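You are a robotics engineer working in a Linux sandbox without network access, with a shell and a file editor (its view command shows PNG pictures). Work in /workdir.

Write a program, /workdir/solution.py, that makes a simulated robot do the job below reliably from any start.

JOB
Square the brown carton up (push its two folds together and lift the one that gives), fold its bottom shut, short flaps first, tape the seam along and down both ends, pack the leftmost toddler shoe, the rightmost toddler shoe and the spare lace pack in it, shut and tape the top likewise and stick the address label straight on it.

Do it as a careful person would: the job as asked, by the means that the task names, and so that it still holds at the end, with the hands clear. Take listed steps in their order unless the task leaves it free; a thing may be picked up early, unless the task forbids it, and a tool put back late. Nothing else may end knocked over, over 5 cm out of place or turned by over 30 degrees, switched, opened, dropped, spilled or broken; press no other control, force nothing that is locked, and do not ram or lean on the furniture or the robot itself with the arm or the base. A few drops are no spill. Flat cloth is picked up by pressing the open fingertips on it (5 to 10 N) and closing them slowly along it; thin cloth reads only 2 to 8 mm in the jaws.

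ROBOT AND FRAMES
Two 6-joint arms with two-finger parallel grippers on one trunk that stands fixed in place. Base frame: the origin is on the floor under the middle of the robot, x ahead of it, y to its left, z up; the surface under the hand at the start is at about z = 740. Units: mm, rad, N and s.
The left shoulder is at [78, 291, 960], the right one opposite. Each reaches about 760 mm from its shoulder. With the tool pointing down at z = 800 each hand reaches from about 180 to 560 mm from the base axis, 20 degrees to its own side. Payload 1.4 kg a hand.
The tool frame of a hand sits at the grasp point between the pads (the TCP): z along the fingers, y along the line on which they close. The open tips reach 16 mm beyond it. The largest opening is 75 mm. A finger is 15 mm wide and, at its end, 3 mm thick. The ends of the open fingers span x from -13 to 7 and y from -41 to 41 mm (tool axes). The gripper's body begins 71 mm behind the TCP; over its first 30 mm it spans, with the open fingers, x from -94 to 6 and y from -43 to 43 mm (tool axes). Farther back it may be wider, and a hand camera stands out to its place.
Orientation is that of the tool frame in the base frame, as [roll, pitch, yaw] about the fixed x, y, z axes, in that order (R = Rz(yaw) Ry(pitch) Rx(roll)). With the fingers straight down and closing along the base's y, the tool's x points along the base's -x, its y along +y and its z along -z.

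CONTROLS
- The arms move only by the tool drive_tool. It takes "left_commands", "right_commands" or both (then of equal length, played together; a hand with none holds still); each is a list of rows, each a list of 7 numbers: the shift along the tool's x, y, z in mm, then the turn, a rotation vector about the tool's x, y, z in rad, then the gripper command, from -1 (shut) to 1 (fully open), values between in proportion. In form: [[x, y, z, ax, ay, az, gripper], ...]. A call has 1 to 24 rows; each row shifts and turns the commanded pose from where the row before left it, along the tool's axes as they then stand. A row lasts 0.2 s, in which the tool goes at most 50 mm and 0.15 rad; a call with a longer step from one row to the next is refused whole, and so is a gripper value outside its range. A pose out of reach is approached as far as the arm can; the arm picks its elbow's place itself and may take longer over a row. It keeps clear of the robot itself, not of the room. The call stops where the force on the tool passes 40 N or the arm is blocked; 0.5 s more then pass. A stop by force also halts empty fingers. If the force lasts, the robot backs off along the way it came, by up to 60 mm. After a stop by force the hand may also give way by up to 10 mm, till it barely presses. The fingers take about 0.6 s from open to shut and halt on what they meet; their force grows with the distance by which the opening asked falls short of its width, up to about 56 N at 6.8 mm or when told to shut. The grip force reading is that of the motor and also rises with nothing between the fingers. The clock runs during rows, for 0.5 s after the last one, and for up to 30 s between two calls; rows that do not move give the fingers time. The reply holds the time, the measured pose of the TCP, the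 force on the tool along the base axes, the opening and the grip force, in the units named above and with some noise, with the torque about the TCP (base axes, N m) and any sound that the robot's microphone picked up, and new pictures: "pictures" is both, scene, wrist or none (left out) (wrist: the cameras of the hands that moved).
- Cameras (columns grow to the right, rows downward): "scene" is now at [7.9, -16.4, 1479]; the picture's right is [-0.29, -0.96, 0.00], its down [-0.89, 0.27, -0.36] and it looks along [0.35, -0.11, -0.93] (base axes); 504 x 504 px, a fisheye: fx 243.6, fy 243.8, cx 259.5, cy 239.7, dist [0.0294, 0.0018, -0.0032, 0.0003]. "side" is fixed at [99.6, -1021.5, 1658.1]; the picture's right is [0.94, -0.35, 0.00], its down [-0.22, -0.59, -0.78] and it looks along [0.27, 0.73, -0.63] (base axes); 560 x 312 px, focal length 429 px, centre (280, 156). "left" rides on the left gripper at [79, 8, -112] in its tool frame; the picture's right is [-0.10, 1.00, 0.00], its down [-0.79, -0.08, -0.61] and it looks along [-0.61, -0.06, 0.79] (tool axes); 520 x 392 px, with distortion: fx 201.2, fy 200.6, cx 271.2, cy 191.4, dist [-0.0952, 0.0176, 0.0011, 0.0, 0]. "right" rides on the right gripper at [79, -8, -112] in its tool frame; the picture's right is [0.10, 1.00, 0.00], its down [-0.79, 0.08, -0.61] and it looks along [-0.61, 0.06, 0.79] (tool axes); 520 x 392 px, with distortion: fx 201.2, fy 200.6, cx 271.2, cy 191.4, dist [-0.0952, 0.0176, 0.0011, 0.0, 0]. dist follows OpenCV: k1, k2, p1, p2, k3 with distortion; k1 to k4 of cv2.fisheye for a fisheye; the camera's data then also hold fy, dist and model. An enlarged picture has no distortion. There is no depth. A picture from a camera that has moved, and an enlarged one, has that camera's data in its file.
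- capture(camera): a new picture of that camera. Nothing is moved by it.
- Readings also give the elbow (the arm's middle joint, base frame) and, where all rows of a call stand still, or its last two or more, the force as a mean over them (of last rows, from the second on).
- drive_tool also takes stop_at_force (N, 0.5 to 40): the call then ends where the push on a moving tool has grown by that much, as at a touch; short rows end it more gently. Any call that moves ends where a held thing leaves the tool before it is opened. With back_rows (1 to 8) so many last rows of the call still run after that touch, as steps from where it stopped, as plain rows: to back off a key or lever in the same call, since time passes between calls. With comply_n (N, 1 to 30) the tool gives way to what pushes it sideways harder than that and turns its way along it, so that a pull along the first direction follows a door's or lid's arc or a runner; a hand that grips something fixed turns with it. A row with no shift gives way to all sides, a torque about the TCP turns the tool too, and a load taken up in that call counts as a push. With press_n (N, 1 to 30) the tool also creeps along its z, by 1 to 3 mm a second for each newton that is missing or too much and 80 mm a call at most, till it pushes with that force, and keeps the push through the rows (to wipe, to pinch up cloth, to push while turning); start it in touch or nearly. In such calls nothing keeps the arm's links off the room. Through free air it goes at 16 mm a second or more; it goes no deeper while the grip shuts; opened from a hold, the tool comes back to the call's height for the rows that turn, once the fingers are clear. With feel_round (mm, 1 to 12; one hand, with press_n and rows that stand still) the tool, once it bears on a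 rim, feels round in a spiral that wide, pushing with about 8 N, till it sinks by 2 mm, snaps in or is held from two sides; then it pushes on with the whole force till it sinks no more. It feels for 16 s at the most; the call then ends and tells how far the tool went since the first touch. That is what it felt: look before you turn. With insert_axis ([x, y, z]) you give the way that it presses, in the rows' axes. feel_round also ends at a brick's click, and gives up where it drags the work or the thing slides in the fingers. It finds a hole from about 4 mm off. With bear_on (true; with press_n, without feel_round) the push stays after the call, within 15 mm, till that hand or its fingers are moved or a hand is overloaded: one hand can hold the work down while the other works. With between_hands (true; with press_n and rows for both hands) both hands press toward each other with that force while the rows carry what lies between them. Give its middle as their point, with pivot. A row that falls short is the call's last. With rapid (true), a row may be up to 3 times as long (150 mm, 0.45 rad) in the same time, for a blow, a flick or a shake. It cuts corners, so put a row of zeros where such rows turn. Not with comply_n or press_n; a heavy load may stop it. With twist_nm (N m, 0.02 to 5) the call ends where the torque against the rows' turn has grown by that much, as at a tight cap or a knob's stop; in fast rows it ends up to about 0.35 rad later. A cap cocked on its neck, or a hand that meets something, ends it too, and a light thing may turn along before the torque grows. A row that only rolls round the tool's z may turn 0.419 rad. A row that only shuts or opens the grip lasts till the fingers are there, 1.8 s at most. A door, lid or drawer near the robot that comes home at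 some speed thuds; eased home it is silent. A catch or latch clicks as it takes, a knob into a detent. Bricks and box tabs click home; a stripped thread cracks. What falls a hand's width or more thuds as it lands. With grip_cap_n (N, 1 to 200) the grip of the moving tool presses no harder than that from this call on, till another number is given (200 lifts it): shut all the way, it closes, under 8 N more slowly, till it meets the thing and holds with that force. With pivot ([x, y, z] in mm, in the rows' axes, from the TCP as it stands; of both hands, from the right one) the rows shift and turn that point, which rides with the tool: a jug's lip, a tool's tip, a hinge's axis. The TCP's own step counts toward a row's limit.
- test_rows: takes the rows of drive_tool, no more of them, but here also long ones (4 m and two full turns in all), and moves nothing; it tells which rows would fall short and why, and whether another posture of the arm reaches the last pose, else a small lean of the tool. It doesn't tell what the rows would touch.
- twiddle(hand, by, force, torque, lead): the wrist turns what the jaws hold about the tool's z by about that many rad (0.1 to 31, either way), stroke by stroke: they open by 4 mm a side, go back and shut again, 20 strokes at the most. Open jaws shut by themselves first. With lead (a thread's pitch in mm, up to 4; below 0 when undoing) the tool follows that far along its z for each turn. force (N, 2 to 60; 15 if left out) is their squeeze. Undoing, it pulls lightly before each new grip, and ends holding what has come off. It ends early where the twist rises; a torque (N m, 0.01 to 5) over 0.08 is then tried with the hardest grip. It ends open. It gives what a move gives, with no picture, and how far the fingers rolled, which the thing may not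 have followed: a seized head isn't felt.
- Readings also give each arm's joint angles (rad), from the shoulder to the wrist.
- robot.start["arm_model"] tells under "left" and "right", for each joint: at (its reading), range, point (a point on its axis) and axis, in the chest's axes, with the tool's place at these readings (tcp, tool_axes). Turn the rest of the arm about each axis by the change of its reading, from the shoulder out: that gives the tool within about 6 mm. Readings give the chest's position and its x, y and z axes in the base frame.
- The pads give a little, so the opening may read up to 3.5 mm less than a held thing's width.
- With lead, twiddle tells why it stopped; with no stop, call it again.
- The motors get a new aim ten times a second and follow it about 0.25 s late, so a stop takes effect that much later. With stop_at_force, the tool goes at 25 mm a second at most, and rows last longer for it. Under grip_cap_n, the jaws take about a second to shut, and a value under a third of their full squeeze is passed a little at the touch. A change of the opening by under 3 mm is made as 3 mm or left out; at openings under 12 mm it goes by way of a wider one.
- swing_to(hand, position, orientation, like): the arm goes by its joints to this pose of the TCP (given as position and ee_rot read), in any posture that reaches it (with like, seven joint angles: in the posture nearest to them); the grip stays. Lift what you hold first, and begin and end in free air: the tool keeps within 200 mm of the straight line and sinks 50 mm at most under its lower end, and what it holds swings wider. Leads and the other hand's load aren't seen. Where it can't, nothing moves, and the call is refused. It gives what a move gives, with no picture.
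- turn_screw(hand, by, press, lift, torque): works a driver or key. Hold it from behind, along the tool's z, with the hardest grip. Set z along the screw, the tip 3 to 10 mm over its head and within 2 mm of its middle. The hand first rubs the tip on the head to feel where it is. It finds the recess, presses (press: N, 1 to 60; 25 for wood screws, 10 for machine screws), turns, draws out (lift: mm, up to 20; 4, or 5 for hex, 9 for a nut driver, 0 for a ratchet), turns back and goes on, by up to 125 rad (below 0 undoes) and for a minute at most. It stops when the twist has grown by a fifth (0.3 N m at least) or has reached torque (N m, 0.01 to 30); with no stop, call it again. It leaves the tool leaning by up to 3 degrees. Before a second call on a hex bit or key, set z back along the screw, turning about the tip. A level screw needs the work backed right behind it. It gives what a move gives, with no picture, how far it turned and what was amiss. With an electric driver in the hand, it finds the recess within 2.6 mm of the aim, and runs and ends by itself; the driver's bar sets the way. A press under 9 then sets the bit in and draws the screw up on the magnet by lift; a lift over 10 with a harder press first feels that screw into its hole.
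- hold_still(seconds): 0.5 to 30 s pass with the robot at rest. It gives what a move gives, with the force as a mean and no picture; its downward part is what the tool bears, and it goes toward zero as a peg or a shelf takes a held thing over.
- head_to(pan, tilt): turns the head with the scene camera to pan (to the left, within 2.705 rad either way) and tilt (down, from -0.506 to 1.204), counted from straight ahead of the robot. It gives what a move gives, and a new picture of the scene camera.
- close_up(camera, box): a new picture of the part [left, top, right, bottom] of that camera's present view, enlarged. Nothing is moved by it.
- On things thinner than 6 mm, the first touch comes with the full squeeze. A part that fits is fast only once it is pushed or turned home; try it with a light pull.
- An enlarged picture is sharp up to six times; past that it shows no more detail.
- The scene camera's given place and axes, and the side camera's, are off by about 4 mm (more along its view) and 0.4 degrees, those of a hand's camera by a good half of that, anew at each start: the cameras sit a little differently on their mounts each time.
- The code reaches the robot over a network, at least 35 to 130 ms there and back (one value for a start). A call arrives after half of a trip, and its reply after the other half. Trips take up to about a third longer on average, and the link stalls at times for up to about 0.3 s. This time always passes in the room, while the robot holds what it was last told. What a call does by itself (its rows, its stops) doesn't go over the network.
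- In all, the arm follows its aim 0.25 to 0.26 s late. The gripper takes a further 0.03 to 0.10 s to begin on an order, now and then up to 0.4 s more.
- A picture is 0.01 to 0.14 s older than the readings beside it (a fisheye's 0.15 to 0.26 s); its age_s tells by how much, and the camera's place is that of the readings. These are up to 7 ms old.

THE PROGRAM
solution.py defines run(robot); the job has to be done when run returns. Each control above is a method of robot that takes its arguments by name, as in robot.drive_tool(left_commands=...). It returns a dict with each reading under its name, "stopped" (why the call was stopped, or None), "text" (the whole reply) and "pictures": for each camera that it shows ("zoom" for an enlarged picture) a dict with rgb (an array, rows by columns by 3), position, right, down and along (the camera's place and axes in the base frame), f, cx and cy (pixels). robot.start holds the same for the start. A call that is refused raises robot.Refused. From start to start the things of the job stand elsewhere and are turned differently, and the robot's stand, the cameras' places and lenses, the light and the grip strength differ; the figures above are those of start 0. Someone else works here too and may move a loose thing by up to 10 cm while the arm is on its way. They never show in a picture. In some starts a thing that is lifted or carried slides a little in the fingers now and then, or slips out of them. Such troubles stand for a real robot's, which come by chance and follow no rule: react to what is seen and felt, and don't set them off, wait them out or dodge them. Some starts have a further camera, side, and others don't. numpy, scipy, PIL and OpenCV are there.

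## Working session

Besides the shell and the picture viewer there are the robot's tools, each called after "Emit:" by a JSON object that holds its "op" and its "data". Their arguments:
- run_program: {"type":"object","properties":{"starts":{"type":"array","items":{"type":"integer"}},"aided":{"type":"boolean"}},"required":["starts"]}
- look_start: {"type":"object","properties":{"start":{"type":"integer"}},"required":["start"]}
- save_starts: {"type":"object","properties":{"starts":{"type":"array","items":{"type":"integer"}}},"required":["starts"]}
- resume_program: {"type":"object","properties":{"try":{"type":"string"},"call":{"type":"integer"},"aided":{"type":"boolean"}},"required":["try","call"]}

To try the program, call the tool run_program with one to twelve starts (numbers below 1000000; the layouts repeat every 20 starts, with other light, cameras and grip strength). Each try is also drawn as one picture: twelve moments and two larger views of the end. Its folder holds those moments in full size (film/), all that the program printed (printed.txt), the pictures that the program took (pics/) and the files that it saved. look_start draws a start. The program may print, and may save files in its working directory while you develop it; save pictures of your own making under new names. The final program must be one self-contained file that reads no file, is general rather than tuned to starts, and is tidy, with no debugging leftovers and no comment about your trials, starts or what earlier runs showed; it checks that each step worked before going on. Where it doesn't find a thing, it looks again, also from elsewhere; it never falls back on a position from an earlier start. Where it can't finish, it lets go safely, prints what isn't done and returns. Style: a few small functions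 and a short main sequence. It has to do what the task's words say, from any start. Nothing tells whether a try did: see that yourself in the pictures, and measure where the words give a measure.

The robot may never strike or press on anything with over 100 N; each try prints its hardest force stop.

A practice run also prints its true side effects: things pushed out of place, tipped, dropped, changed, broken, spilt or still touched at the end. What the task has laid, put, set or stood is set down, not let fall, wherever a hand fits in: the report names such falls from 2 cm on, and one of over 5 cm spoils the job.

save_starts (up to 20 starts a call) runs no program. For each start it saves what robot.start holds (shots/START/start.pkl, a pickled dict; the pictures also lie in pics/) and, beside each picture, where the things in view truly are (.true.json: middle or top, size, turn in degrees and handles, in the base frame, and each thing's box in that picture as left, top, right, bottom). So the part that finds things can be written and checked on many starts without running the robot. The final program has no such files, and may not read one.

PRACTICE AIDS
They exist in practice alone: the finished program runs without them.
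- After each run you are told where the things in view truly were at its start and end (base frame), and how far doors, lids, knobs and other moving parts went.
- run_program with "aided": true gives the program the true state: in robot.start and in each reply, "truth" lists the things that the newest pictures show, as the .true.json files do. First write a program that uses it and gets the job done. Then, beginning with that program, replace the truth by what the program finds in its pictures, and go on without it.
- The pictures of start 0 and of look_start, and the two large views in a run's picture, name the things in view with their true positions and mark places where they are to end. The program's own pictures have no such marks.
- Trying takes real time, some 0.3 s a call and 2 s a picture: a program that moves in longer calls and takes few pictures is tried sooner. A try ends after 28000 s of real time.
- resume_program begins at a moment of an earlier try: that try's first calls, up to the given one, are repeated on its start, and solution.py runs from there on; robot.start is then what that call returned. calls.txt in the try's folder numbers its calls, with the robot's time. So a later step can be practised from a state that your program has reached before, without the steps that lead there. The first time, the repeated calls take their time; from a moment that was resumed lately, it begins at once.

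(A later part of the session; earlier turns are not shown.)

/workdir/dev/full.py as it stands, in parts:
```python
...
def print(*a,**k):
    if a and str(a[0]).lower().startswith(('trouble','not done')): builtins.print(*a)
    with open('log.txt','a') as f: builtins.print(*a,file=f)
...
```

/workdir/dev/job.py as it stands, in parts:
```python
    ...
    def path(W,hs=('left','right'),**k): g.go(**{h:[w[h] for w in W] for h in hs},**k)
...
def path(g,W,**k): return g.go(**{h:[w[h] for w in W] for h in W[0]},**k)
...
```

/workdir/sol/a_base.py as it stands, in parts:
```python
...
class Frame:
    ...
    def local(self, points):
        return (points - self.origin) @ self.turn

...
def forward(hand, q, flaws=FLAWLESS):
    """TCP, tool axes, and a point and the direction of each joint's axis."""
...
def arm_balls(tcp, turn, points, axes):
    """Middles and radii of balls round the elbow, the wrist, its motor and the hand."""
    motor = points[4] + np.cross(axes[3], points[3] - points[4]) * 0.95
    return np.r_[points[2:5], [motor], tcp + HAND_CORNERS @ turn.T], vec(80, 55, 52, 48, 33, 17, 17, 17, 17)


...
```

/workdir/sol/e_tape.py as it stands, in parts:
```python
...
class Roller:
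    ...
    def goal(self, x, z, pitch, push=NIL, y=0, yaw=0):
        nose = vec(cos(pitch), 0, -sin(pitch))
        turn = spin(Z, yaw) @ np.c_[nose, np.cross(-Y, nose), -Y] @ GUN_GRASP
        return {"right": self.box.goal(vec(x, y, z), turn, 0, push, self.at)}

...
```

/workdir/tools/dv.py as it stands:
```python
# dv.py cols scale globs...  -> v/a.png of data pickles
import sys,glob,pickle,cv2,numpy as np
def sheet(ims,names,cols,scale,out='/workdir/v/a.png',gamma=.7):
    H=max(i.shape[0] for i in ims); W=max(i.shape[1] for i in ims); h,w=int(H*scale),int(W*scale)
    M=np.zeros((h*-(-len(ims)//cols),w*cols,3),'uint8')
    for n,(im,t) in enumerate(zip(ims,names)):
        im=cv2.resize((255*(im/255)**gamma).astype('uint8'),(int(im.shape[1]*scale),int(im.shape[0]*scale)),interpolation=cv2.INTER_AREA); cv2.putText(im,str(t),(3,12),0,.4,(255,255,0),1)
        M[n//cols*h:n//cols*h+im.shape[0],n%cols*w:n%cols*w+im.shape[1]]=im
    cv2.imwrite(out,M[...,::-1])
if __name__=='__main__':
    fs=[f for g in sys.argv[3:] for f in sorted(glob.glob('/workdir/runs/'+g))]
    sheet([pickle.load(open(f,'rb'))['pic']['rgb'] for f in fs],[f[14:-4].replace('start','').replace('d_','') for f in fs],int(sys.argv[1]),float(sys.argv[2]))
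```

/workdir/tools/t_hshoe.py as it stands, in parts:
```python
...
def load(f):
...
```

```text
truly, at the start (base frame, mm): toddler shoe middle [539.0, -40.0, 771.0], turned -136.0 degrees; brown carton inside top [283.0, -187.0, 828.0], turned -139.0 degrees; toddler shoe middle [471.0, -98.0, 771.0], turned -142.0 degrees; spare lace pack middle [561.0, 63.0, 754.0], turned -48.0 degrees; address label middle [605.0, -194.0, 815.0], turned -139.0 degrees; brown carton left top flap middle [398.0, -266.0, 749.0], turned to 0.0 degrees (shut 90.0, open 0.0); brown carton front top flap middle [374.0, -292.0, 742.0], turned to 0.0 degrees (shut 90.0, open 0.0); brown carton left wall middle [339.0, -198.0, 749.0], turned to 2.0 degrees (shut 90.0, open 0.0); brown carton back top flap middle [245.0, -403.0, 752.0], turned to 0.0 degrees (shut 90.0, open 0.0); brown carton back wall middle [183.0, -331.0, 752.0], turned to 178.0 degrees (shut 90.0, open 0.0); brown carton left bottom flap middle [281.0, -130.0, 749.0], turned to 0.0 degrees (shut 90.0, open 0.0); brown carton front bottom flap middle [251.0, -150.0, 742.0], turned to 0.0 degrees (shut 90.0, open 0.0); brown carton back bottom flap middle [122.0, -260.0, 752.0], turned to 0.0 degrees (shut 90.0, open 0.0); label feeder middle [622.0, -214.0, 777.0], turned -139.0 degrees; carton leaflet middle [527.0, -602.0, 873.0], turned -139.0 degrees
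truly, at the end (base frame, mm): brown carton middle [295.0, -292.0, 792.0], turned 113.0 degrees; toddler shoe middle [426.0, -283.0, 779.0], turned -158.0 degrees; brown carton inside top [375.0, -257.0, 748.0], turned 113.0 degrees; toddler shoe middle [361.0, -311.0, 779.0], turned -165.0 degrees; spare lace pack middle [409.0, -325.0, 788.0], turned -71.0 degrees; address label middle [340.0, -284.0, 845.0], turned -155.0 degrees; red tape gun middle [85.0, -652.0, 769.0], turned 38.0 degrees; brown carton front top flap middle [335.0, -275.0, 843.0], turned to 90.1 degrees (shut 90.0, open 0.0); brown carton left top flap middle [405.0, -329.0, 839.0], turned to 89.9 degrees (shut 90.0, open 0.0); brown carton left wall middle [423.0, -369.0, 792.0], turned to 89.5 degrees (shut 90.0, open 0.0); brown carton back top flap middle [414.0, -239.0, 843.0], turned to 90.2 degrees (shut 90.0, open 0.0); brown carton right top flap middle [344.0, -184.0, 836.0], turned to 94.3 degrees (shut 90.0, open 0.0); brown carton left bottom flap middle [405.0, -329.0, 745.0], turned to 89.7 degrees (shut 90.0, open 0.0); carton leaflet middle [527.0, -602.0, 873.0], turned -139.0 degrees
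truly, parts that move: brown carton left top flap turns from 90 (shut) to 0 (open) degrees: 0 at the start, -2.3 to 101.1 on the way, 89.9 at the end; brown carton front top flap turns from 90 (shut) to 0 (open) degrees: 0 at the start, -1.5 to 90.3 on the way, 90.1 at the end; brown carton left wall turns from 90 (shut) to 0 (open) degrees: 2 at the start, 2 to 125.2 on the way, 89.5 at the end; brown carton back top flap turns from 90 (shut) to 0 (open) degrees: 0 at the start, -1.5 to 90.3 on the way, 90.2 at the end; brown carton back wall turns from 90 (shut) to 0 (open) degrees: 178 at the start, 54.8 to 178 on the way, 90.5 at the end; brown carton left bottom flap turns from 90 (shut) to 0 (open) degrees: 0 at the start, 0 to 172 on the way, 89.7 at the end; brown carton front bottom flap turns from 90 (shut) to 0 (open) degrees: 0 at the start, -5.4 to 90.1 on the way, 90 at the end; brown carton back bottom flap turns from 90 (shut) to 0 (open) degrees: 0 at the start, -28.7 to 90.3 on the way, 90 at the end
Trouble: the long flaps aren't held shut
Trouble: the lace pack isn't where it was

start 187: the program ran to its end; ended at 1832 s after 1068 calls; force stops 0; side effects: none; picture: runs/104_start187/film.png
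truly, at the start (base frame, mm): toddler shoe middle [590.0, 62.0, 771.0], turned -132.0 degrees; brown carton inside top [347.0, -106.0, 828.0], turned -135.0 degrees; toddler shoe middle [527.0, -2.0, 771.0], turned -138.0 degrees; spare lace pack middle [679.0, 78.0, 754.0], turned 140.0 degrees; address label middle [669.0, -86.0, 815.0], turned -135.0 degrees; brown carton front bottom flap middle [312.0, -72.0, 742.0], turned to 0.0 degrees (shut 90.0, open 0.0); brown carton back wall middle [260.0, -259.0, 752.0], turned to 178.0 degrees (shut 90.0, open 0.0); brown carton back bottom flap middle [193.0, -193.0, 752.0], turned to 0.0 degrees (shut 90.0, open 0.0); brown carton left bottom flap middle [340.0, -49.0, 749.0], turned to 0.0 degrees (shut 90.0, open 0.0); brown carton left wall middle [404.0, -112.0, 749.0], turned to 2.0 degrees (shut 90.0, open 0.0); brown carton front top flap middle [446.0, -203.0, 742.0], turned to 0.0 degrees (shut 90.0, open 0.0); brown carton back top flap middle [327.0, -324.0, 752.0], turned to 0.0 degrees (shut 90.0, open 0.0); brown carton left top flap middle [468.0, -176.0, 749.0], turned to 0.0 degrees (shut 90.0, open 0.0); label feeder middle [687.0, -104.0, 777.0], turned -135.0 degrees
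truly, at the end (base frame, mm): brown carton middle [366.0, -211.0, 792.0], turned 125.0 degrees; toddler shoe middle [496.0, -179.0, 779.0], turned -147.0 degrees; brown carton inside top [437.0, -161.0, 748.0], turned 125.0 degrees; toddler shoe middle [437.0, -216.0, 779.0], turned -151.0 degrees; spare lace pack middle [487.0, -221.0, 789.0], turned 122.0 degrees; address label middle [405.0, -190.0, 845.0], turned -144.0 degrees; red tape gun middle [196.0, -586.0, 769.0], turned 43.0 degrees; shoe wipe middle [-7.0, -695.0, 747.0], its own corners [[-11.0, -685.0, 749.0], [-13.0, -697.0, 744.0], [-3.0, -707.0, 746.0], [0.0, -699.0, 741.0]], 49% lying open; brown carton front top flap middle [401.0, -186.0, 843.0], turned to 89.8 degrees (shut 90.0, open 0.0)
truly, parts that move: brown carton front bottom flap turns from 90 (shut) to 0 (open) degrees: 0 at the start, 0 to 90.3 on the way, 90 at the end; brown carton back wall turns from 90 (shut) to 0 (open) degrees: 178 at the start, 45 to 178 on the way, 89.5 at the end; brown carton back bottom flap turns from 90 (shut) to 0 (open) degrees: 0 at the start, -29.7 to 90.4 on the way, 90 at the end; brown carton left bottom flap turns from 90 (shut) to 0 (open) degrees: 0 at the start, 0 to 157.1 on the way, 89.7 at the end; brown carton left wall turns from 90 (shut) to 0 (open) degrees: 2 at the start, 2 to 135 on the way, 90.5 at the end; brown carton front top flap turns from 90 (shut) to 0 (open) degrees: 0 at the start, 0 to 89.9 on the way, 89.8 at the end; brown carton back top flap turns from 90 (shut) to 0 (open) degrees: 0 at the start, -1.6 to 90.3 on the way, 90.2 at the end; brown carton left top flap turns from 90 (shut) to 0 (open) degrees: 0 at the start, -1.6 to 97.8 on the way, 89.9 at the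 end
Trouble: the long flaps aren't held shut
Trouble: the long flaps aren't held shut
Trouble: the tape doesn't cover the seam
Trouble: the tape doesn't cover the seam
Trouble: the tape doesn't cover the seam

start 189: the program ran to its end; ended at 1332 s after 723 calls; force stops 0; side effects: parcel label is still touched; picture: runs/104_start189/film.png
truly, at the start (base frame, mm): toddler shoe middle [691.0, -25.0, 771.0], turned -150.0 degrees; brown carton inside top [324.0, -48.0, 828.0], turned -142.0 degrees; toddler shoe middle [583.0, -84.0, 771.0], turned -173.0 degrees; spare lace pack middle [580.0, 84.0, 754.0], turned -132.0 degrees; address label middle [711.0, -232.0, 815.0], turned -180.0 degrees; brown carton left bottom flap middle [323.0, 9.0, 749.0], turned to 0.0 degrees (shut 90.0, open 0.0); brown carton front bottom flap middle [293.0, -9.0, 742.0], turned to 0.0 degrees (shut 90.0, open 0.0); brown carton back wall middle [219.0, -188.0, 752.0], turned to 178.0 degrees (shut 90.0, open 0.0); brown carton back top flap middle [277.0, -262.0, 752.0], turned to 0.0 degrees (shut 90.0, open 0.0); brown carton left wall middle [379.0, -61.0, 749.0], turned to 2.0 degrees (shut 90.0, open 0.0); brown carton back bottom flap middle [160.0, -115.0, 752.0], turned to 0.0 degrees (shut 90.0, open 0.0); brown carton front top flap middle [410.0, -156.0, 742.0], turned to 0.0 degrees (shut 90.0, open 0.0); brown carton left top flap middle [435.0, -131.0, 749.0], turned to 0.0 degrees (shut 90.0, open 0.0); red tape gun middle [248.0, -510.0, 769.0], turned 21.0 degrees
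truly, at the end (base frame, mm): brown carton middle [343.0, -268.0, 792.0], turned 130.0 degrees; toddler shoe middle [459.0, -227.0, 778.0], turned -140.0 degrees; brown carton inside top [409.0, -212.0, 748.0], turned 130.0 degrees; toddler shoe middle [410.0, -266.0, 778.0], turned -146.0 degrees; spare lace pack middle [458.0, -269.0, 791.0], turned 128.0 degrees; address label middle [199.0, -508.0, 987.0], turned -156.0 degrees; red tape gun middle [249.0, -509.0, 769.0], turned 21.0 degrees; brown carton front top flap middle [376.0, -240.0, 843.0], turned to 89.7 degrees (shut 90.0, open 0.0); shoe wipe middle [-86.0, -610.0, 747.0], its own corners [[-87.0, -600.0, 749.0], [-92.0, -610.0, 744.0], [-84.0, -622.0, 746.0], [-80.0, -615.0, 741.0]], 49% lying open; brown carton left top flap middle [459.0, -272.0, 839.0], turned to 90.0 degrees (shut 90.0, open 0.0)
truly, parts that move: brown carton left bottom flap turns from 90 (shut) to 0 (open) degrees: 0 at the start, 0 to 162.7 on the way, 89.7 at the end; brown carton front bottom flap turns from 90 (shut) to 0 (open) degrees: 0 at the start, -1.7 to 90.4 on the way, 90 at the end; brown carton back wall turns from 90 (shut) to 0 (open) degrees: 178 at the start, 45 to 178 on the way, 90.8 at the end; brown carton back top flap turns from 90 (shut) to 0 (open) degrees: 0 at the start, -1.3 to 90.3 on the way, 90.3 at the end; brown carton left wall turns from 90 (shut) to 0 (open) degrees: 2 at the start, 2 to 135 on the way, 89.2 at the end; brown carton back bottom flap turns from 90 (shut) to 0 (open) degrees: 0 at the start, -28.2 to 90.4 on the way, 90 at the end; brown carton front top flap turns from 90 (shut) to 0 (open) degrees: 0 at the start, -1.6 to 89.9 on the way, 89.7 at the end; brown carton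 left top flap turns from 90 (shut) to 0 (open) degrees: 0 at the start, -7.6 to 96.4 on the way, 90 at the end
Trouble: the shoe isn't where it was
Trouble: the fingers don't get hold of the label
Trouble: the label isn't where it was
Trouble: the label isn't where it was
Trouble: the label isn't where it was
Trouble: the label isn't where it was
Trouble: the label isn't where it was
TROUBLE gave up

start 191: the program ran to its end; ended at 1239 s after 690 calls; force stops 1, the hardest at 220 N; side effects: none; picture: runs/104_start191/film.png
truly, at the start (base frame, mm): toddler shoe middle [616.0, -38.0, 771.0], turned -144.0 degrees; brown carton inside top [343.0, -150.0, 828.0], turned -147.0 degrees; toddler shoe middle [541.0, -87.0, 771.0], turned -150.0 degrees; spare lace pack middle [526.0, 75.0, 754.0], turned -131.0 degrees; address label middle [661.0, -199.0, 815.0], turned -147.0 degrees; brown carton back wall middle [225.0, -280.0, 752.0], turned to 178.0 degrees (shut 90.0, open 0.0); brown carton back top flap middle [276.0, -359.0, 752.0], turned to 0.0 degrees (shut 90.0, open 0.0); brown carton back bottom flap middle [174.0, -201.0, 752.0], turned to 0.0 degrees (shut 90.0, open 0.0); brown carton front top flap middle [419.0, -266.0, 742.0], turned to 0.0 degrees (shut 90.0, open 0.0); brown carton left wall middle [397.0, -168.0, 749.0], turned to 2.0 degrees (shut 90.0, open 0.0); brown carton left top flap middle [446.0, -244.0, 749.0], turned to 0.0 degrees (shut 90.0, open 0.0); brown carton front bottom flap middle [316.0, -109.0, 742.0], turned to 0.0 degrees (shut 90.0, open 0.0); brown carton left bottom flap middle [348.0, -93.0, 749.0], turned to 0.0 degrees (shut 90.0, open 0.0); red tape gun middle [84.0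, -580.0, 769.0], turned 33.0 degrees; carton leaflet middle [530.0, -593.0, 873.0], turned -147.0 degrees; label feeder middle [676.0, -221.0, 777.0], turned -147.0 degrees
truly, at the end (base frame, mm): brown carton middle [345.0, -269.0, 792.0], turned 130.0 degrees; toddler shoe middle [468.0, -228.0, 779.0], turned -142.0 degrees; brown carton inside top [411.0, -214.0, 748.0], turned 130.0 degrees; toddler shoe middle [422.0, -268.0, 779.0], turned -138.0 degrees; spare lace pack middle [469.0, -267.0, 795.0], turned 133.0 degrees; address label middle [381.0, -248.0, 845.0], turned -140.0 degrees; red tape gun middle [103.0, -575.0, 769.0], turned 30.0 degrees; brown carton front top flap middle [378.0, -242.0, 843.0], turned to 90.0 degrees (shut 90.0, open 0.0); brown carton left top flap middle [461.0, -275.0, 839.0], turned to 89.9 degrees (shut 90.0, open 0.0); carton leaflet middle [530.0, -593.0, 873.0], turned -147.0 degrees; brown carton right top flap middle [361.0, -153.0, 837.0], turned to 93.3 degrees (shut 90.0, open 0.0)
truly, parts that move: brown carton back wall turns from 90 (shut) to 0 (open) degrees: 178 at the start, 45 to 178 on the way, 90.2 at the end; brown carton back top flap turns from 90 (shut) to 0 (open) degrees: 0 at the start, -1.2 to 90.3 on the way, 90.2 at the end; brown carton back bottom flap turns from 90 (shut) to 0 (open) degrees: 0 at the start, -31 to 90.3 on the way, 90 at the end; brown carton front top flap turns from 90 (shut) to 0 (open) degrees: 0 at the start, 0 to 90.2 on the way, 90 at the end; brown carton left wall turns from 90 (shut) to 0 (open) degrees: 2 at the start, 2 to 135 on the way, 89.8 at the end; brown carton left top flap turns from 90 (shut) to 0 (open) degrees: 0 at the start, -2.1 to 96.1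 on the way, 89.9 at the end; brown carton front bottom flap turns from 90 (shut) to 0 (open) degrees: 0 at the start, -3.9 to 90.4 on the way, 90 at the end; brown carton left bottom flap turns from 90 (shut) to 0 (open) degrees: 0 at the start, 0 to 159.4 on the way, 89.7 at the end
Trouble: stopped in row 7 (left hand): the force on the tool passed its limit at 220 N (the readings are from after the stop); the commanded pose is now the measured one

start 193: the program ran to its end; ended at 282 s after 162 calls; force stops 0; side effects: none; picture: runs/104_start193/film.png
truly, at the start (base frame, mm): brown carton middle [396.0, 23.0, 742.0], turned -75.0 degrees; toddler shoe middle [363.0, 347.0, 771.0], turned -113.0 degrees; brown carton inside top [353.0, 11.0, 828.0], turned -75.0 degrees; toddler shoe middle [344.0, 223.0, 771.0], turned -93.0 degrees; spare lace pack middle [221.0, 252.0, 754.0], turned 59.0 degrees; address label middle [562.0, 134.0, 815.0], turned -97.0 degrees; brown carton left bottom flap middle [300.0, 33.0, 749.0], turned to 0.0 degrees (shut 90.0, open 0.0); brown carton front bottom flap middle [305.0, -2.0, 742.0], turned to 0.0 degrees (shut 90.0, open 0.0); brown carton left wall middle [387.0, 57.0, 749.0], turned to 2.0 degrees (shut 90.0, open 0.0); brown carton back bottom flap middle [349.0, -166.0, 752.0], turned to 0.0 degrees (shut 90.0, open 0.0); brown carton back wall middle [440.0, -142.0, 752.0], turned to 178.0 degrees (shut 90.0, open 0.0); brown carton left top flap middle [474.0, 80.0, 749.0], turned to 0.0 degrees (shut 90.0, open 0.0); brown carton front top flap middle [487.0, 47.0, 742.0], turned to 0.0 degrees (shut 90.0, open 0.0); brown carton back top flap middle [530.0, -118.0, 752.0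], turned to 0.0 degrees (shut 90.0, open 0.0); label feeder middle [588.0, 131.0, 777.0], turned -97.0 degrees
truly, at the end (base frame, mm): toddler shoe middle [363.0, 347.0, 771.0], turned -113.0 degrees; brown carton inside top [275.0, -65.0, 828.0], turned -92.0 degrees; toddler shoe middle [344.0, 223.0, 771.0], turned -93.0 degrees; spare lace pack middle [221.0, 252.0, 754.0], turned 59.0 degrees; address label middle [562.0, 134.0, 815.0], turned -97.0 degrees; brown carton left bottom flap middle [234.0, 56.0, 829.0], turned to 0.0 degrees (shut 90.0, open 0.0); brown carton left wall middle [324.0, 52.0, 829.0], turned to 87.8 degrees (shut 90.0, open 0.0); brown carton back bottom flap middle [226.0, -69.0, 915.0], turned to 0.4 degrees (shut 90.0, open 0.0); brown carton back wall middle [319.0, -72.0, 915.0], turned to 92.2 degrees (shut 90.0, open 0.0); brown carton left top flap middle [414.0, 48.0, 829.0], turned to 1.2 degrees (shut 90.0, open 0.0); brown carton back top flap middle [413.0, -76.0, 915.0], turned to 0.4 degrees (shut 90.0, open 0.0); brown carton front bottom flap middle [226.0, -63.0, 742.0], turned to 0.2 degrees (shut 90.0, open 0.0); brown carton right bottom flap middle [225.0, -188.0, 828.0], turned to -0.1 degrees (shut 90.0, open 0.0); shoe wipe middle [378.0, -657.0, 747.0], its own corners [[369.0, -652.0, 749.0], [375.0, -662.0, 744.0], [388.0, -664.0, 746.0], [385.0, -656.0, 741.0]], 49% lying open; brown carton right wall middle [315.0, -191.0, 829.0], turned to 87.8 degrees (shut 90.0, open 0.0); brown carton front top flap middle [413.0, -70.0, 742.0], turned to 0.5 degrees (shut 90.0, open 0.0)
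truly, parts that move: brown carton left bottom flap turns from 90 (shut) to 0 (open) degrees: 0 at the start, 0 to 0 on the way, 0 at the end; brown carton front bottom flap turns from 90 (shut) to 0 (open) degrees: 0 at the start, 0 to 0.2 on the way, 0.2 at the end; brown carton left wall turns from 90 (shut) to 0 (open) degrees: 2 at the start, 2 to 135 on the way, 87.8 at the end; brown carton back bottom flap turns from 90 (shut) to 0 (open) degrees: 0 at the start, 0 to 0.4 on the way, 0.4 at the end; brown carton back wall turns from 90 (shut) to 0 (open) degrees: 178 at the start, 45 to 178 on the way, 92.2 at the end; brown carton left top flap turns from 90 (shut) to 0 (open) degrees: 0 at the start, 0 to 1.2 on the way, 1.2 at the end; brown carton front top flap turns from 90 (shut) to 0 (open) degrees: 0 at the start, 0 to 0.5 on the way, 0.5 at the end; brown carton back top flap turns from 90 (shut) to 0 (open) degrees: 0 at the start, 0 to 0.5 on the way, 0.4 at the end
Trouble: an arm fell short
Trouble: an arm fell short
Trouble: an arm fell short
Trouble: an arm fell short
Trouble: an arm fell short
Trouble: an arm fell short
TROUBLE gave up

start 194: the program ran to its end; ended at 1342 s after 735 calls; force stops 0; side effects: none; picture: runs/104_start194/film.png
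truly, at the start (base frame, mm): brown carton middle [395.0, -25.0, 742.0], turned -96.0 degrees; toddler shoe middle [419.0, 314.0, 771.0], turned -83.0 degrees; brown carton inside top [351.0, -20.0, 828.0], turned -96.0 degrees; toddler shoe middle [484.0, 159.0, 771.0], turned -104.0 degrees; spare lace pack middle [309.0, 202.0, 754.0], turned -87.0 degrees; address label middle [638.0, 111.0, 815.0], turned -89.0 degrees; brown carton front bottom flap middle [302.0, -15.0, 742.0], turned to 0.0 degrees (shut 90.0, open 0.0); brown carton left bottom flap middle [309.0, 19.0, 749.0], turned to 0.0 degrees (shut 90.0, open 0.0); brown carton back bottom flap middle [284.0, -184.0, 752.0], turned to 0.0 degrees (shut 90.0, open 0.0); brown carton left wall middle [399.0, 10.0, 749.0], turned to 2.0 degrees (shut 90.0, open 0.0); brown carton back wall middle [377.0, -194.0, 752.0], turned to 178.0 degrees (shut 90.0, open 0.0); brown carton left top flap middle [488.0, 0.0, 749.0], turned to 0.0 degrees (shut 90.0, open 0.0); brown carton front top flap middle [488.0, -35.0, 742.0], turned to 0.0 degrees (shut 90.0, open 0.0); brown carton back top flap middle [470.0, -204.0, 752.0], turned to 0.0 degrees (shut 90.0, open 0.0); label feeder middle [664.0, 112.0, 777.0], turned -89.0 degrees
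truly, at the end (base frame, mm): brown carton middle [398.0, -184.0, 792.0], turned 139.0 degrees; toddler shoe middle [510.0, -119.0, 778.0], turned -132.0 degrees; brown carton inside top [455.0, -119.0, 748.0], turned 139.0 degrees; toddler shoe middle [470.0, -170.0, 779.0], turned -131.0 degrees; spare lace pack middle [516.0, -168.0, 800.0], turned -42.0 degrees; address label middle [425.0, -154.0, 845.0], turned -130.0 degrees; red tape gun middle [483.0, -480.0, 769.0], turned 82.0 degrees; shoe wipe middle [392.0, -705.0, 747.0], its own corners [[383.0, -699.0, 749.0], [388.0, -710.0, 744.0], [402.0, -712.0, 746.0], [400.0, -704.0, 741.0]], 49% lying open; brown carton right wall middle [363.0, -38.0, 792.0], turned to 89.1 degrees (shut 90.0, open 0.0)
truly, parts that move: brown carton front bottom flap turns from 90 (shut) to 0 (open) degrees: 0 at the start, -1.4 to 90.4 on the way, 90 at the end; brown carton left bottom flap turns from 90 (shut) to 0 (open) degrees: 0 at the start, 0 to 162.2 on the way, 89.7 at the end; brown carton back bottom flap turns from 90 (shut) to 0 (open) degrees: 0 at the start, -28.3 to 90.3 on the way, 90 at the end; brown carton left wall turns from 90 (shut) to 0 (open) degrees: 2 at the start, 2 to 135 on the way, 89.1 at the end; brown carton back wall turns from 90 (shut) to 0 (open) degrees: 178 at the start, 45 to 178 on the way, 90.9 at the end; brown carton left top flap turns from 90 (shut) to 0 (open) degrees: 0 at the start, -1.7 to 95.7 on the way, 89.9 at the end; brown carton front top flap turns from 90 (shut) to 0 (open) degrees: 0 at the start, -0.6 to 90.3 on the way, 90.1 at the end; brown carton back top flap turns from 90 (shut) to 0 (open) degrees: 0 at the start, -2 to 90.3 on the way, 90.2 at the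 end
Trouble: the carton doesn't open
Trouble: the carton doesn't open

start 195: the program ran to its end; ended at 1111 s after 622 calls; force stops 0; side effects: none; picture: runs/104_start195/film.png
truly, at the start (base frame, mm): toddler shoe middle [592.0, 221.0, 771.0], turned -146.0 degrees; brown carton inside top [324.0, -31.0, 828.0], turned -110.0 degrees; toddler shoe middle [578.0, 85.0, 771.0], turned -137.0 degrees; spare lace pack middle [460.0, 154.0, 754.0], turned -67.0 degrees; address label middle [691.0, -72.0, 815.0], turned -101.0 degrees; brown carton back wall middle [308.0, -206.0, 752.0], turned to 178.0 degrees (shut 90.0, open 0.0); brown carton back bottom flap middle [220.0, -174.0, 752.0], turned to 0.0 degrees (shut 90.0, open 0.0); brown carton front bottom flap middle [278.0, -14.0, 742.0], turned to 0.0 degrees (shut 90.0, open 0.0); brown carton left wall middle [378.0, -13.0, 749.0], turned to 2.0 degrees (shut 90.0, open 0.0); brown carton left bottom flap middle [294.0, 18.0, 749.0], turned to 0.0 degrees (shut 90.0, open 0.0); brown carton back top flap middle [396.0, -238.0, 752.0], turned to 0.0 degrees (shut 90.0, open 0.0); brown carton front top flap middle [454.0, -78.0, 742.0], turned to 0.0 degrees (shut 90.0, open 0.0); brown carton left top flap middle [463.0, -44.0, 749.0], turned to 0.0 degrees (shut 90.0, open 0.0); red tape gun middle [303.0, -511.0, 769.0], turned 50.0 degrees
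truly, at the end (base frame, mm): brown carton middle [370.0, -243.0, 792.0], turned 132.0 degrees; toddler shoe middle [491.0, -194.0, 779.0], turned -137.0 degrees; toddler shoe middle [443.0, -236.0, 778.0], turned -137.0 degrees; spare lace pack middle [492.0, -235.0, 793.0], turned -44.0 degrees; address label middle [407.0, -215.0, 845.0], turned -138.0 degrees; red tape gun middle [304.0, -511.0, 769.0], turned 51.0 degrees; shoe wipe middle [43.0, -612.0, 747.0], its own corners [[39.0, -602.0, 749.0], [37.0, -614.0, 744.0], [47.0, -623.0, 746.0], [50.0, -615.0, 741.0]], 49% lying open; yellow tub middle [109.0, -762.0, 767.0], turned -44.0 degrees; brown carton front top flap middle [402.0, -213.0, 843.0], turned to 89.7 degrees (shut 90.0, open 0.0); unlaced sneaker middle [-90.0, -757.0, 800.0], turned 136.0 degrees
truly, parts that move: brown carton back wall turns from 90 (shut) to 0 (open) degrees: 178 at the start, 45 to 178 on the way, 90.8 at the end; brown carton back bottom flap turns from 90 (shut) to 0 (open) degrees: 0 at the start, -30.5 to 90.3 on the way, 90 at the end; brown carton front bottom flap turns from 90 (shut) to 0 (open) degrees: 0 at the start, -2.6 to 90.1 on the way, 90 at the end; brown carton left wall turns from 90 (shut) to 0 (open) degrees: 2 at the start, 2 to 135 on the way, 89.2 at the end; brown carton left bottom flap turns from 90 (shut) to 0 (open) degrees: 0 at the start, 0 to 164.2 on the way, 89.7 at the end; brown carton back top flap turns from 90 (shut) to 0 (open) degrees: 0 at the start, -1.3 to 90.3 on the way, 90.2 at the end; brown carton front top flap turns from 90 (shut) to 0 (open) degrees: 0 at the start, -0.1 to 89.8 on the way, 89.7 at the end; brown carton left top flap turns from 90 (shut) to 0 (open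) degrees: 0 at the start, -2.5 to 97.6 on the way, 89.9 at the end

start 198: the program ran to its end; ended at 1129 s after 635 calls; force stops 0; side effects: none; picture: runs/104_start198/film.png
truly, at the start (base frame, mm): brown carton middle [369.0, 12.0, 742.0], turned -80.0 degrees; toddler shoe middle [492.0, 310.0, 771.0], turned -106.0 degrees; brown carton inside top [325.0, 4.0, 828.0], turned -80.0 degrees; toddler shoe middle [450.0, 218.0, 771.0], turned -104.0 degrees; spare lace pack middle [360.0, 388.0, 754.0], turned -94.0 degrees; address label middle [642.0, 225.0, 815.0], turned -120.0 degrees; brown carton left bottom flap middle [274.0, 31.0, 749.0], turned to 0.0 degrees (shut 90.0, open 0.0); brown carton front bottom flap middle [276.0, -4.0, 742.0], turned to 0.0 degrees (shut 90.0, open 0.0); brown carton left wall middle [363.0, 46.0, 749.0], turned to 2.0 degrees (shut 90.0, open 0.0); brown carton back bottom flap middle [305.0, -172.0, 752.0], turned to 0.0 degrees (shut 90.0, open 0.0); brown carton back wall middle [397.0, -156.0, 752.0], turned to 178.0 degrees (shut 90.0, open 0.0); brown carton left top flap middle [452.0, 61.0, 749.0], turned to 0.0 degrees (shut 90.0, open 0.0); brown carton front top flap middle [461.0, 27.0, 742.0], turned to 0.0 degrees (shut 90.0, open 0.0); brown carton back top flap middle [490.0, -140.0, 752.0], turned to 0.0 degrees (shut 90.0, open 0.0); label feeder middle [665.0, 212.0, 777.0], turned -120.0 degrees
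truly, at the end (base frame, mm): brown carton middle [371.0, -146.0, 792.0], turned 137.0 degrees; toddler shoe middle [486.0, -86.0, 779.0], turned -131.0 degrees; brown carton inside top [430.0, -83.0, 748.0], turned 137.0 degrees; toddler shoe middle [437.0, -135.0, 778.0], turned -133.0 degrees; spare lace pack middle [490.0, -129.0, 789.0], turned 139.0 degrees; address label middle [396.0, -105.0, 845.0], turned -131.0 degrees; brown carton right wall middle [340.0, 1.0, 792.0], turned to 89.2 degrees (shut 90.0, open 0.0); brown carton right top flap middle [371.0, -28.0, 839.0], turned to 90.8 degrees (shut 90.0, open 0.0); shoe wipe middle [442.0, -634.0, 747.0], its own corners [[433.0, -629.0, 749.0], [439.0, -639.0, 744.0], [453.0, -641.0, 746.0], [450.0, -633.0, 741.0]], 49% lying open
truly, parts that move: brown carton left bottom flap turns from 90 (shut) to 0 (open) degrees: 0 at the start, 0 to 162 on the way, 89.7 at the end; brown carton front bottom flap turns from 90 (shut) to 0 (open) degrees: 0 at the start, -1.2 to 90.4 on the way, 90 at the end; brown carton left wall turns from 90 (shut) to 0 (open) degrees: 2 at the start, 2 to 135 on the way, 89.2 at the end; brown carton back bottom flap turns from 90 (shut) to 0 (open) degrees: 0 at the start, -28.5 to 90.3 on the way, 90 at the end; brown carton back wall turns from 90 (shut) to 0 (open) degrees: 178 at the start, 45 to 178 on the way, 90.8 at the end; brown carton left top flap turns from 90 (shut) to 0 (open) degrees: 0 at the start, -3 to 94.6 on the way, 89.9 at the end; brown carton front top flap turns from 90 (shut) to 0 (open) degrees: 0 at the start, -0.1 to 89.9 on the way, 89.7 at the end; brown carton back top flap turns from 90 (shut) to 0 (open) degrees: 0 at the start, -0.9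 to 90.3 on the way, 90.2 at the end

start 199: the program ran to its end; ended at 1204 s after 645 calls; force stops 0; side effects: none; picture: runs/104_start199/film.png
truly, at the start (base frame, mm): toddler shoe middle [498.0, 277.0, 771.0], turned -106.0 degrees; brown carton inside top [439.0, -31.0, 828.0], turned -120.0 degrees; toddler shoe middle [561.0, 121.0, 771.0], turned -113.0 degrees; spare lace pack middle [371.0, 143.0, 754.0], turned -107.0 degrees; address label middle [729.0, 62.0, 815.0], turned -98.0 degrees; brown carton back bottom flap middle [313.0, -154.0, 752.0], turned to 0.0 degrees (shut 90.0, open 0.0); brown carton back wall middle [394.0, -201.0, 752.0], turned to 178.0 degrees (shut 90.0, open 0.0); brown carton front bottom flap middle [397.0, -7.0, 742.0], turned to 0.0 degrees (shut 90.0, open 0.0); brown carton left bottom flap middle [417.0, 22.0, 749.0], turned to 0.0 degrees (shut 90.0, open 0.0); brown carton back top flap middle [476.0, -247.0, 752.0], turned to 0.0 degrees (shut 90.0, open 0.0); brown carton left wall middle [496.0, -23.0, 749.0], turned to 2.0 degrees (shut 90.0, open 0.0); brown carton front top flap middle [560.0, -100.0, 742.0], turned to 0.0 degrees (shut 90.0, open 0.0); brown carton left top flap middle [574.0, -67.0, 749.0], turned to 0.0 degrees (shut 90.0, open 0.0); red tape gun middle [417.0, -491.0, 769.0], turned 63.0 degrees
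truly, at the end (base frame, mm): brown carton middle [392.0, -202.0, 792.0], turned 138.0 degrees; toddler shoe middle [508.0, -144.0, 779.0], turned -131.0 degrees; brown carton inside top [450.0, -138.0, 748.0], turned 138.0 degrees; toddler shoe middle [464.0, -194.0, 779.0], turned -132.0 degrees; spare lace pack middle [511.0, -184.0, 792.0], turned -39.0 degrees; address label middle [423.0, -168.0, 845.0], turned -132.0 degrees; red tape gun middle [430.0, -485.0, 769.0], turned 62.0 degrees
truly, parts that move: brown carton back bottom flap turns from 90 (shut) to 0 (open) degrees: 0 at the start, -26.1 to 90.3 on the way, 90 at the end; brown carton back wall turns from 90 (shut) to 0 (open) degrees: 178 at the start, 45 to 178 on the way, 90.9 at the end; brown carton front bottom flap turns from 90 (shut) to 0 (open) degrees: 0 at the start, -1.8 to 90.1 on the way, 90 at the end; brown carton left bottom flap turns from 90 (shut) to 0 (open) degrees: 0 at the start, 0 to 156.3 on the way, 89.7 at the end; brown carton back top flap turns from 90 (shut) to 0 (open) degrees: 0 at the start, -1.5 to 90.3 on the way, 90.2 at the end; brown carton left wall turns from 90 (shut) to 0 (open) degrees: 2 at the start, 2 to 135 on the way, 89.1 at the end; brown carton front top flap turns from 90 (shut) to 0 (open) degrees: 0 at the start, -0.8 to 90.3 on the way, 90.2 at the end; brown carton left top flap turns from 90 (shut) to 0 (open) degrees: 0 at the start, -1.6 to 97.8 on the way, 89.9 at the end
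```

```bash
cd /workdir && for r in 191 184 193; do echo "--- $r"; grep -v "^#" runs/104_start$r/log.txt | grep -B7 -A5 -m1 "Trouble" | cut -c1-170; done
```

```text
--- 191
   box (372,-166,792,-51) th88 
   l shoe err [-0. -3. -4.] 
    in box [(46, 32, -13, 0), (50, -28, -13, 0), (-100, 273, -38, 0)]
== 13pack: call 381 t705
   box (378,-174,792,-51) th88 
   l lace pack err [ 4. -0.  0.] 
   ! 388 stopped in row 7 (left hand): the force on the tool passed its limit at 220 N (the readings are from after the stop); the commanded pose is now the me
Trouble: stopped in row 7 (left hand): the force on the tool passed its limit at 220 N (the readings are from after the stop); the commanded pose is now the measured one
    > (378,-174,792,-51) th88 bb90 fb90 lb90 rb90
   box (377,-175,792,-50) th88 
   l lace pack err [ 4. -2. -1.] 
   table at -3
    in box [(46, 32, -13, 0), (50, -27, -13, 0), (80, 12, 8, 21)]
--- 184
   box (513,-261,864,-146) th88 fb90 lb91 ERR [-5.  2.] -89
   tape 0.0
== 10turn_on_end: call 331 t596
   box (513,-261,864,-146) th88 fb90 lb91 ERR [-4.  3.] -88
    > c [ 513. -261.  864.] phi 90 b 0
    > c [ 369. -147.  794.] phi -180 b -1
   ! 345 stopped in row 15 (left hand): the arm was blocked (hand on something outside); the commanded pose is now the measured one
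Trouble: stopped in row 15 (left hand): the arm was blocked (hand on something outside); the commanded pose is now the measured one
    > (368,-147,793,-50) th88 
   box (368,-147,793,-50) th88  ERR [ 10. -13.] 2
Trouble: the right hand missed the flap
    > (368,-148,793,-51) th88 bb90 fb90 rb90
   ! 371 right hand out of reach, approached as far as the arm can: row 9 (row 9: the arm would meet the robot's body; short by 5.0 mm and 0.035 rad)
--- 193
== 2calibrate: call 45 t61
   span 16.5 -1.903116649660035
   span 18.5 -22.843766427535684
   box (319,-69,829,-92) th88 
== 3square_up: call 106 t208
   ! 108 left hand out of reach, approached as far as the arm can: row 14 (row 14: the arm would meet the robot's body; short by 4.0 mm and 0.052 rad)
   ! 109 left hand out of reach, approached as far as the arm can: row 1 (row 1: the arm would meet the robot's body; short by 13.0 mm and 0.052 rad)
Trouble: an arm fell short
    > (319,-69,829,-92) th88 
   ! 118 left hand out of reach, approached as far as the arm can: row 1 (row 1: the arm would meet the robot's body; short by 19.0 mm and 0.122 rad)
Trouble: an arm fell short
    > (319,-69,829,-92) th88 
   ! 127 left hand out of reach, approached as far as the arm can: row 1 (row 1: the arm would meet the robot's body; short by 19.0 mm and 0.122 rad)
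```

```bash
cd /workdir && for r in 181 183 185 187 191 194 195 198 199; do echo -n "$r "; grep -h "Hold(" runs/104_start$r/log.txt | tail -1 | sed 's/[a-z]*=//g; s/ //g' | tr '\n' ' '; grep -h " held \[\|    label \[" runs/104_start$r/log.txt | sed -n '1,3p;$p' | sed 's/ *label //; s/, \[.*//; s/  */ /g' | tr '\n' ' '; echo; done; sed -n '/== 19tape/,$p' runs/104_start189/log.txt | grep -v "^#" | head -12 | cut -c1-150
```

```text
181 Hold('left',15,90,0,15) [(-39, -26, 134, -1, 28  held [46.7 5.4 -2.6 11. ] 0.87 [(27, -45, 129, 2, 51 [(12, -42, 53, 2, 0 
183 Hold('left',-15,90,0,15) [(-50, -19, 131, 2, 27  held [34.7 1.1 1.1 12.5] 0.89 [(13, -40, 133, 1, 51 [(1, -40, 53, 1, 0 
185 Hold('left',-15,90,0,15) [(-40, -25, 135, 4, 28  held [42.4 -3.5 1.2 12.1] 0.87 [(22, -40, 129, 3, 52 [(11, -42, 53, 2, 0 
187 Hold('left',-15,90,0,15) [(-46, -26, 131, 3, 29  held [39.9 -3.8 1.8 14.4] 0.87 [(16, -42, 129, 2, 52 [(5, -42, 53, 1, 0 
191 Hold('left',0,90,0,15) [(-45, -23, 134, 1, 29  held [39.4 3.8 0.4 12.3] 0.88 [(20, -45, 134, 1, 50 [(7, -45, 53, 0, 0 
194 Hold('left',-15,90,0,15) [(-52, -22, 133, 3, 27  held [31.9 -1.1 0.7 12.4] 0.89 [(10, -41, 129, 2, 52 [(1, -48, 53, -1, 0 
195 Hold('left',-30,90,0,15) [(-45, -26, 132, 3, 29  held [39. -7.5 2.5 12.2] 0.88 [(17, -41, 133, 1, 54 [(4, -40, 53, 0, 0 
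198 Hold('left',0,90,0,15) [(-60, -26, 134, 0, 27  held [23.7 -1.3 -0.9 12.3] 0.88 [(7, -43, 137, 1, 49 [(-9, -40, 53, 1, 0 
199 Hold('left',0,90,0,15) [(-49, -18, 137, 2, 27  held [37.5 4.4 1.5 11.8] 0.89 [(15, -42, 135, 0, 50 [(2, -41, 55, 0, 6 
== 19tape: call 603 t1105
   Hold(hand='right', skew=60, camera=-90, dip=36, pitch=10)
   label from [ -5. -10.  17.] -0.1 0.74
   opening -44.75 0.0
   opening -37.75 0.0
   opening -30.75 10.9
   opening -35.75 0.0
   opening -28.75 0.0
Trouble: the fingers don't get hold of the label
    > (408,-212,792,-50) th89 bb90 bt90 fb90 ft90 lb90 lt90 rt92
   z label err [-492.  113.   -4.]  q0.38/0.31
   z label err [-675.  466.   56.] 
```

```bash
cd /workdir && grep -n "^38[6-9]\|^39[0]" runs/104_start191/calls.txt | cut -c1-420; ls runs/104_start191/d_3[89]* runs/104_start191/d_40* | sed 's/.*start//' | tr '\n' ' '; python3 - <<'E'
import pickle,glob,sys
sys.path.insert(0,'/workdir/dev')
from harness import *
for f in sorted(glob.glob('/workdir/runs/104_start191/d_*lacepack*')):
    d=pickle.load(open(f,'rb')); print(f[-20:],np.round(d['F']),d['arms']['left'][0].round(),d['arms']['left'][1][:,2].round(2))
E
grep -h "table at" runs/10[34]_*/log.txt | awk '{printf "%s ",$3}'
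```

```text
386:386 719.0 s drive_tool
387:387 719.1 s capture
388:388 721.4 s drive_tool
389:389 721.5 s close_up
390:390 723.5 s drive_tool
191/d_381_spy.pkl 191/d_382_box.pkl 191/d_387_lacepack.pkl 191/d_389_spy.pkl 191/d_400_box.pkl 191/d_401_lacepack.pkl 191/d_404_lacepack.pkl 1/d_006_lacepack.pkl [526.  74. 740.  46.] [ 227.  300. 1041.] [ 0.2 -0.  -1. ]
1/d_387_lacepack.pkl [529.  78. 740.  49.] [495.  25. 876.] [ 0.4  0.3 -0.8]
1/d_401_lacepack.pkl [535.  73. 740.  48.] [ 224.  300. 1040.] [ 0.2 -0.  -1. ]
1/d_404_lacepack.pkl [540.  75. 740.  49.] [509.  42. 838.] [ 0.4  0.5 -0.8]
-11 0 -5 -12 -17 -24 0 -24 -10 -1 -9 -19 -6 4 -19 -19 -22 2 -22 -18 -22 -19 0 -22 -23 -22 -22 5 -23 -23 -22 -22 -21 -1 -21 -30 -3 -29 -16 2 -15 -8 0 -8 -18 1 -12 -22 -2 -22 
```

```bash
cd /workdir && sed -n '/== 9tape/,/== 10/p' runs/104_start184/log.txt | grep -v "^#" | cut -c1-150; grep corner runs/104_start184/log.txt; python3 - <<'E'
import pickle,glob,sys
sys.path.insert(0,'/workdir/dev')
from harness import *
for f in sorted(glob.glob('/workdir/runs/104_start184/d_3[2-5]*')):
    d=pickle.load(open(f,'rb')); print(f[-14:],d['arms']['left'][0].round(),d['arms']['left'][1][:,2].round(2),d['arms']['right'][0].round())
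E
python3 tools/dv.py 4 0.7 '104_start184/d_32[4-9]*' '104_start184/d_330*' '104_start184/d_346*'
```

```text
== 9tape: call 312 t563
    > c [ 436. -185.  877.] phi -0 b 0
    > c [ 459. -213.  930.] phi 48 b -7
    > c [ 492. -250.  914.] phi 64 b -6
   ! 327 left hand out of reach, approached as far as the arm can: row 1 (row 1: joint 3 at its end (1 is at the shoulder); short by 10.0 mm and 0.052
   box (513,-261,864,-146) th88 fb90 lb91 ERR [-5.  2.] -89
   tape 0.0
== 10turn_on_end: call 331 t596
   corner 611.0 243.0 740.0 -56
/d_322_spy.pkl [ 438.  -93. 1037.] [-0.2 -0.9 -0.3] [ 355. -211. 1071.]
/d_324_spy.pkl [ 477. -142. 1027.] [-0.2 -1.  -0.2] [ 394. -261. 1018.]
/d_330_box.pkl [ 531.  190. 1080.] [ 0.5 -0.3 -0.8] [ 159. -513. 1041.]
/d_332_box.pkl [ 531.  190. 1080.] [ 0.5 -0.3 -0.8] [ 159. -513. 1041.]
/d_338_spy.pkl [ 531.  190. 1080.] [ 0.5 -0.3 -0.8] [ 452. -165.  992.]
/d_342_spy.pkl [ 531.  190. 1080.] [ 0.5 -0.3 -0.8] [ 457. -229.  909.]
/d_346_spy.pkl [ 529.  185. 1080.] [ 0.5 -0.3 -0.8] [ 161. -513. 1040.]
/d_357_box.pkl [ 229.  302. 1042.] [ 0.2  0.  -1. ] [ 157. -513. 1040.]
```

View /workdir/v/a.png

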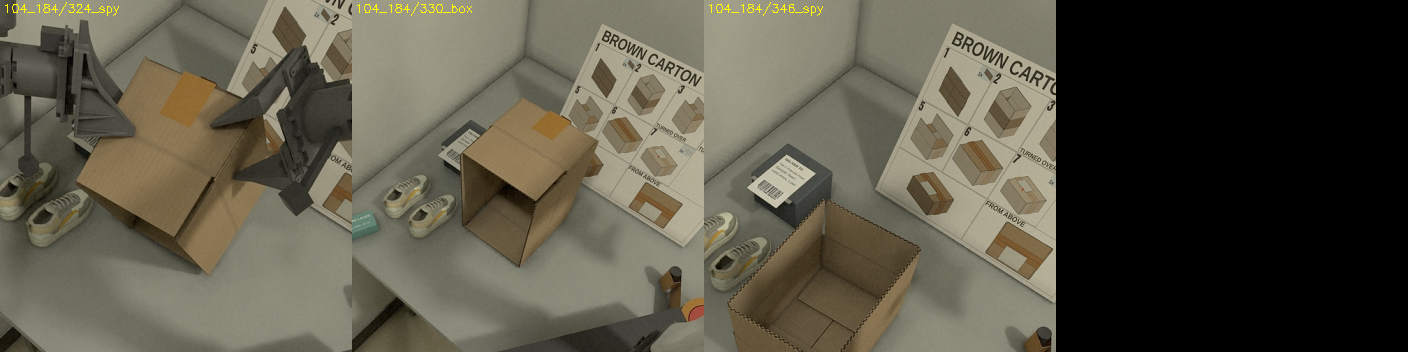

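```bash
cd /workdir && sed -n '325,331p;343,356p' runs/104_start184/calls.txt | tr '\n' ';'; grep -h "! 32[5-9]" runs/104_start184/log.txt; python3 - <<'E'
import pickle,glob,sys
sys.path.insert(0,'/workdir/dev')
from harness import *
np.set_printoptions(precision=2)
for c in('9','10'):
    f=open(glob.glob('/workdir/runs/104_start184/ck_%st*'%c)[0],'rb'); pickle.load(f); n,L,R,E,v=pickle.load(f)
    print(n,'told',L.told,'angles',L.angles,'joints',L.joints,L.goal.point,L.flaws.round(1))
WALLS[:]=[E['corner']]
B,r=arm_balls(*forward('left',L.angles,L.flaws)); print(E['corner'].local(B).round(),r)
E
grep -h "out of reach" runs/104_*/log.txt | grep -v "meet the robot" | cut -c1-160 | head
```

```text
325 590.9 s drive_tool;326 592.1 s drive_tool;327 593.1 s drive_tool;328 595.0 s swing_to;329 596.3 s swing_to;330 596.4 s close_up;331 596.8 s close_up;343 618.6 s drive_tool;344 620.5 s drive_tool;345 625.0 s drive_tool;346 625.1 s close_up;347 627.5 s drive_tool;348 628.6 s drive_tool;349 630.3 s drive_tool;350 632.6 s drive_tool;351 633.4 s swing_to;352 635.4 s drive_tool;353 636.8 s drive_tool;354 638.4 s drive_tool;355 640.8 s drive_tool;356 641.6 s swing_to;   ! 327 left hand out of reach, approached as far as the arm can: row 1 (row 1: joint 3 at its end (1 is at the shoulder); short by 10.0 mm and 0.052 rad)
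312 told [-0.01 -0.28  1.83  1.48  1.54 -0.14] angles [ 0.01 -0.26  1.81  1.47  1.54 -0.13] joints [0.005, -0.262, 0.0, 1.812, 1.473, 1.539, -0.127] [ 235.  300. 1030.] [ -0.    0.7  -0.1  -4.7   0.8   7.5 -27.9   3.1   1.4   1.1  -2.3]
331 told [-0.01 -0.28  1.81  1.48  1.54 -0.14] angles [0.13 0.84 0.34 1.46 1.33 0.  ] joints [0.134, 0.937, 0.0, 0.136, 1.566, 1.333, 0.003] [ 235.  300. 1030.] [ -0.    0.7  -0.1  -4.7   0.8   7.5 -27.9   3.1   1.4   1.1  -2.3]
[[-228. -293.  403.]
 [ -93. -145.  558.]
 [ -66. -113.  497.]
 [ -27.  -70.  538.]
 [ -96. -184.  388.]
 [  25.  -83.  467.]
 [ -31.  -32.  449.]
 [ -17. -147.  417.]
 [ -74.  -96.  399.]] [80. 55. 52. 48. 33. 17. 17. 17. 17.]
   ! 94 left hand out of reach, approached as far as the arm can: row 1 (row 1: the arm can't take that pose from this posture; short by 0.0 mm and 0.07 rad)
   ! 327 left hand out of reach, approached as far as the arm can: row 1 (row 1: joint 3 at its end (1 is at the shoulder); short by 10.0 mm and 0.052 rad)
   ! 284 left hand out of reach, approached as far as the arm can: row 17 (row 17: the arm can't take that pose from this posture; short by 11.0 mm and 0.017 r
   ! 409 left hand out of reach, approached as far as the arm can: row 1 (row 1: the arm is stretched; short by 0.0 mm and 0.052 rad)
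   ! 82 left hand out of reach, approached as far as the arm can: row 1 (row 1: the arm can't take that pose from this posture; short by 0.0 mm and 0.052 rad)
```

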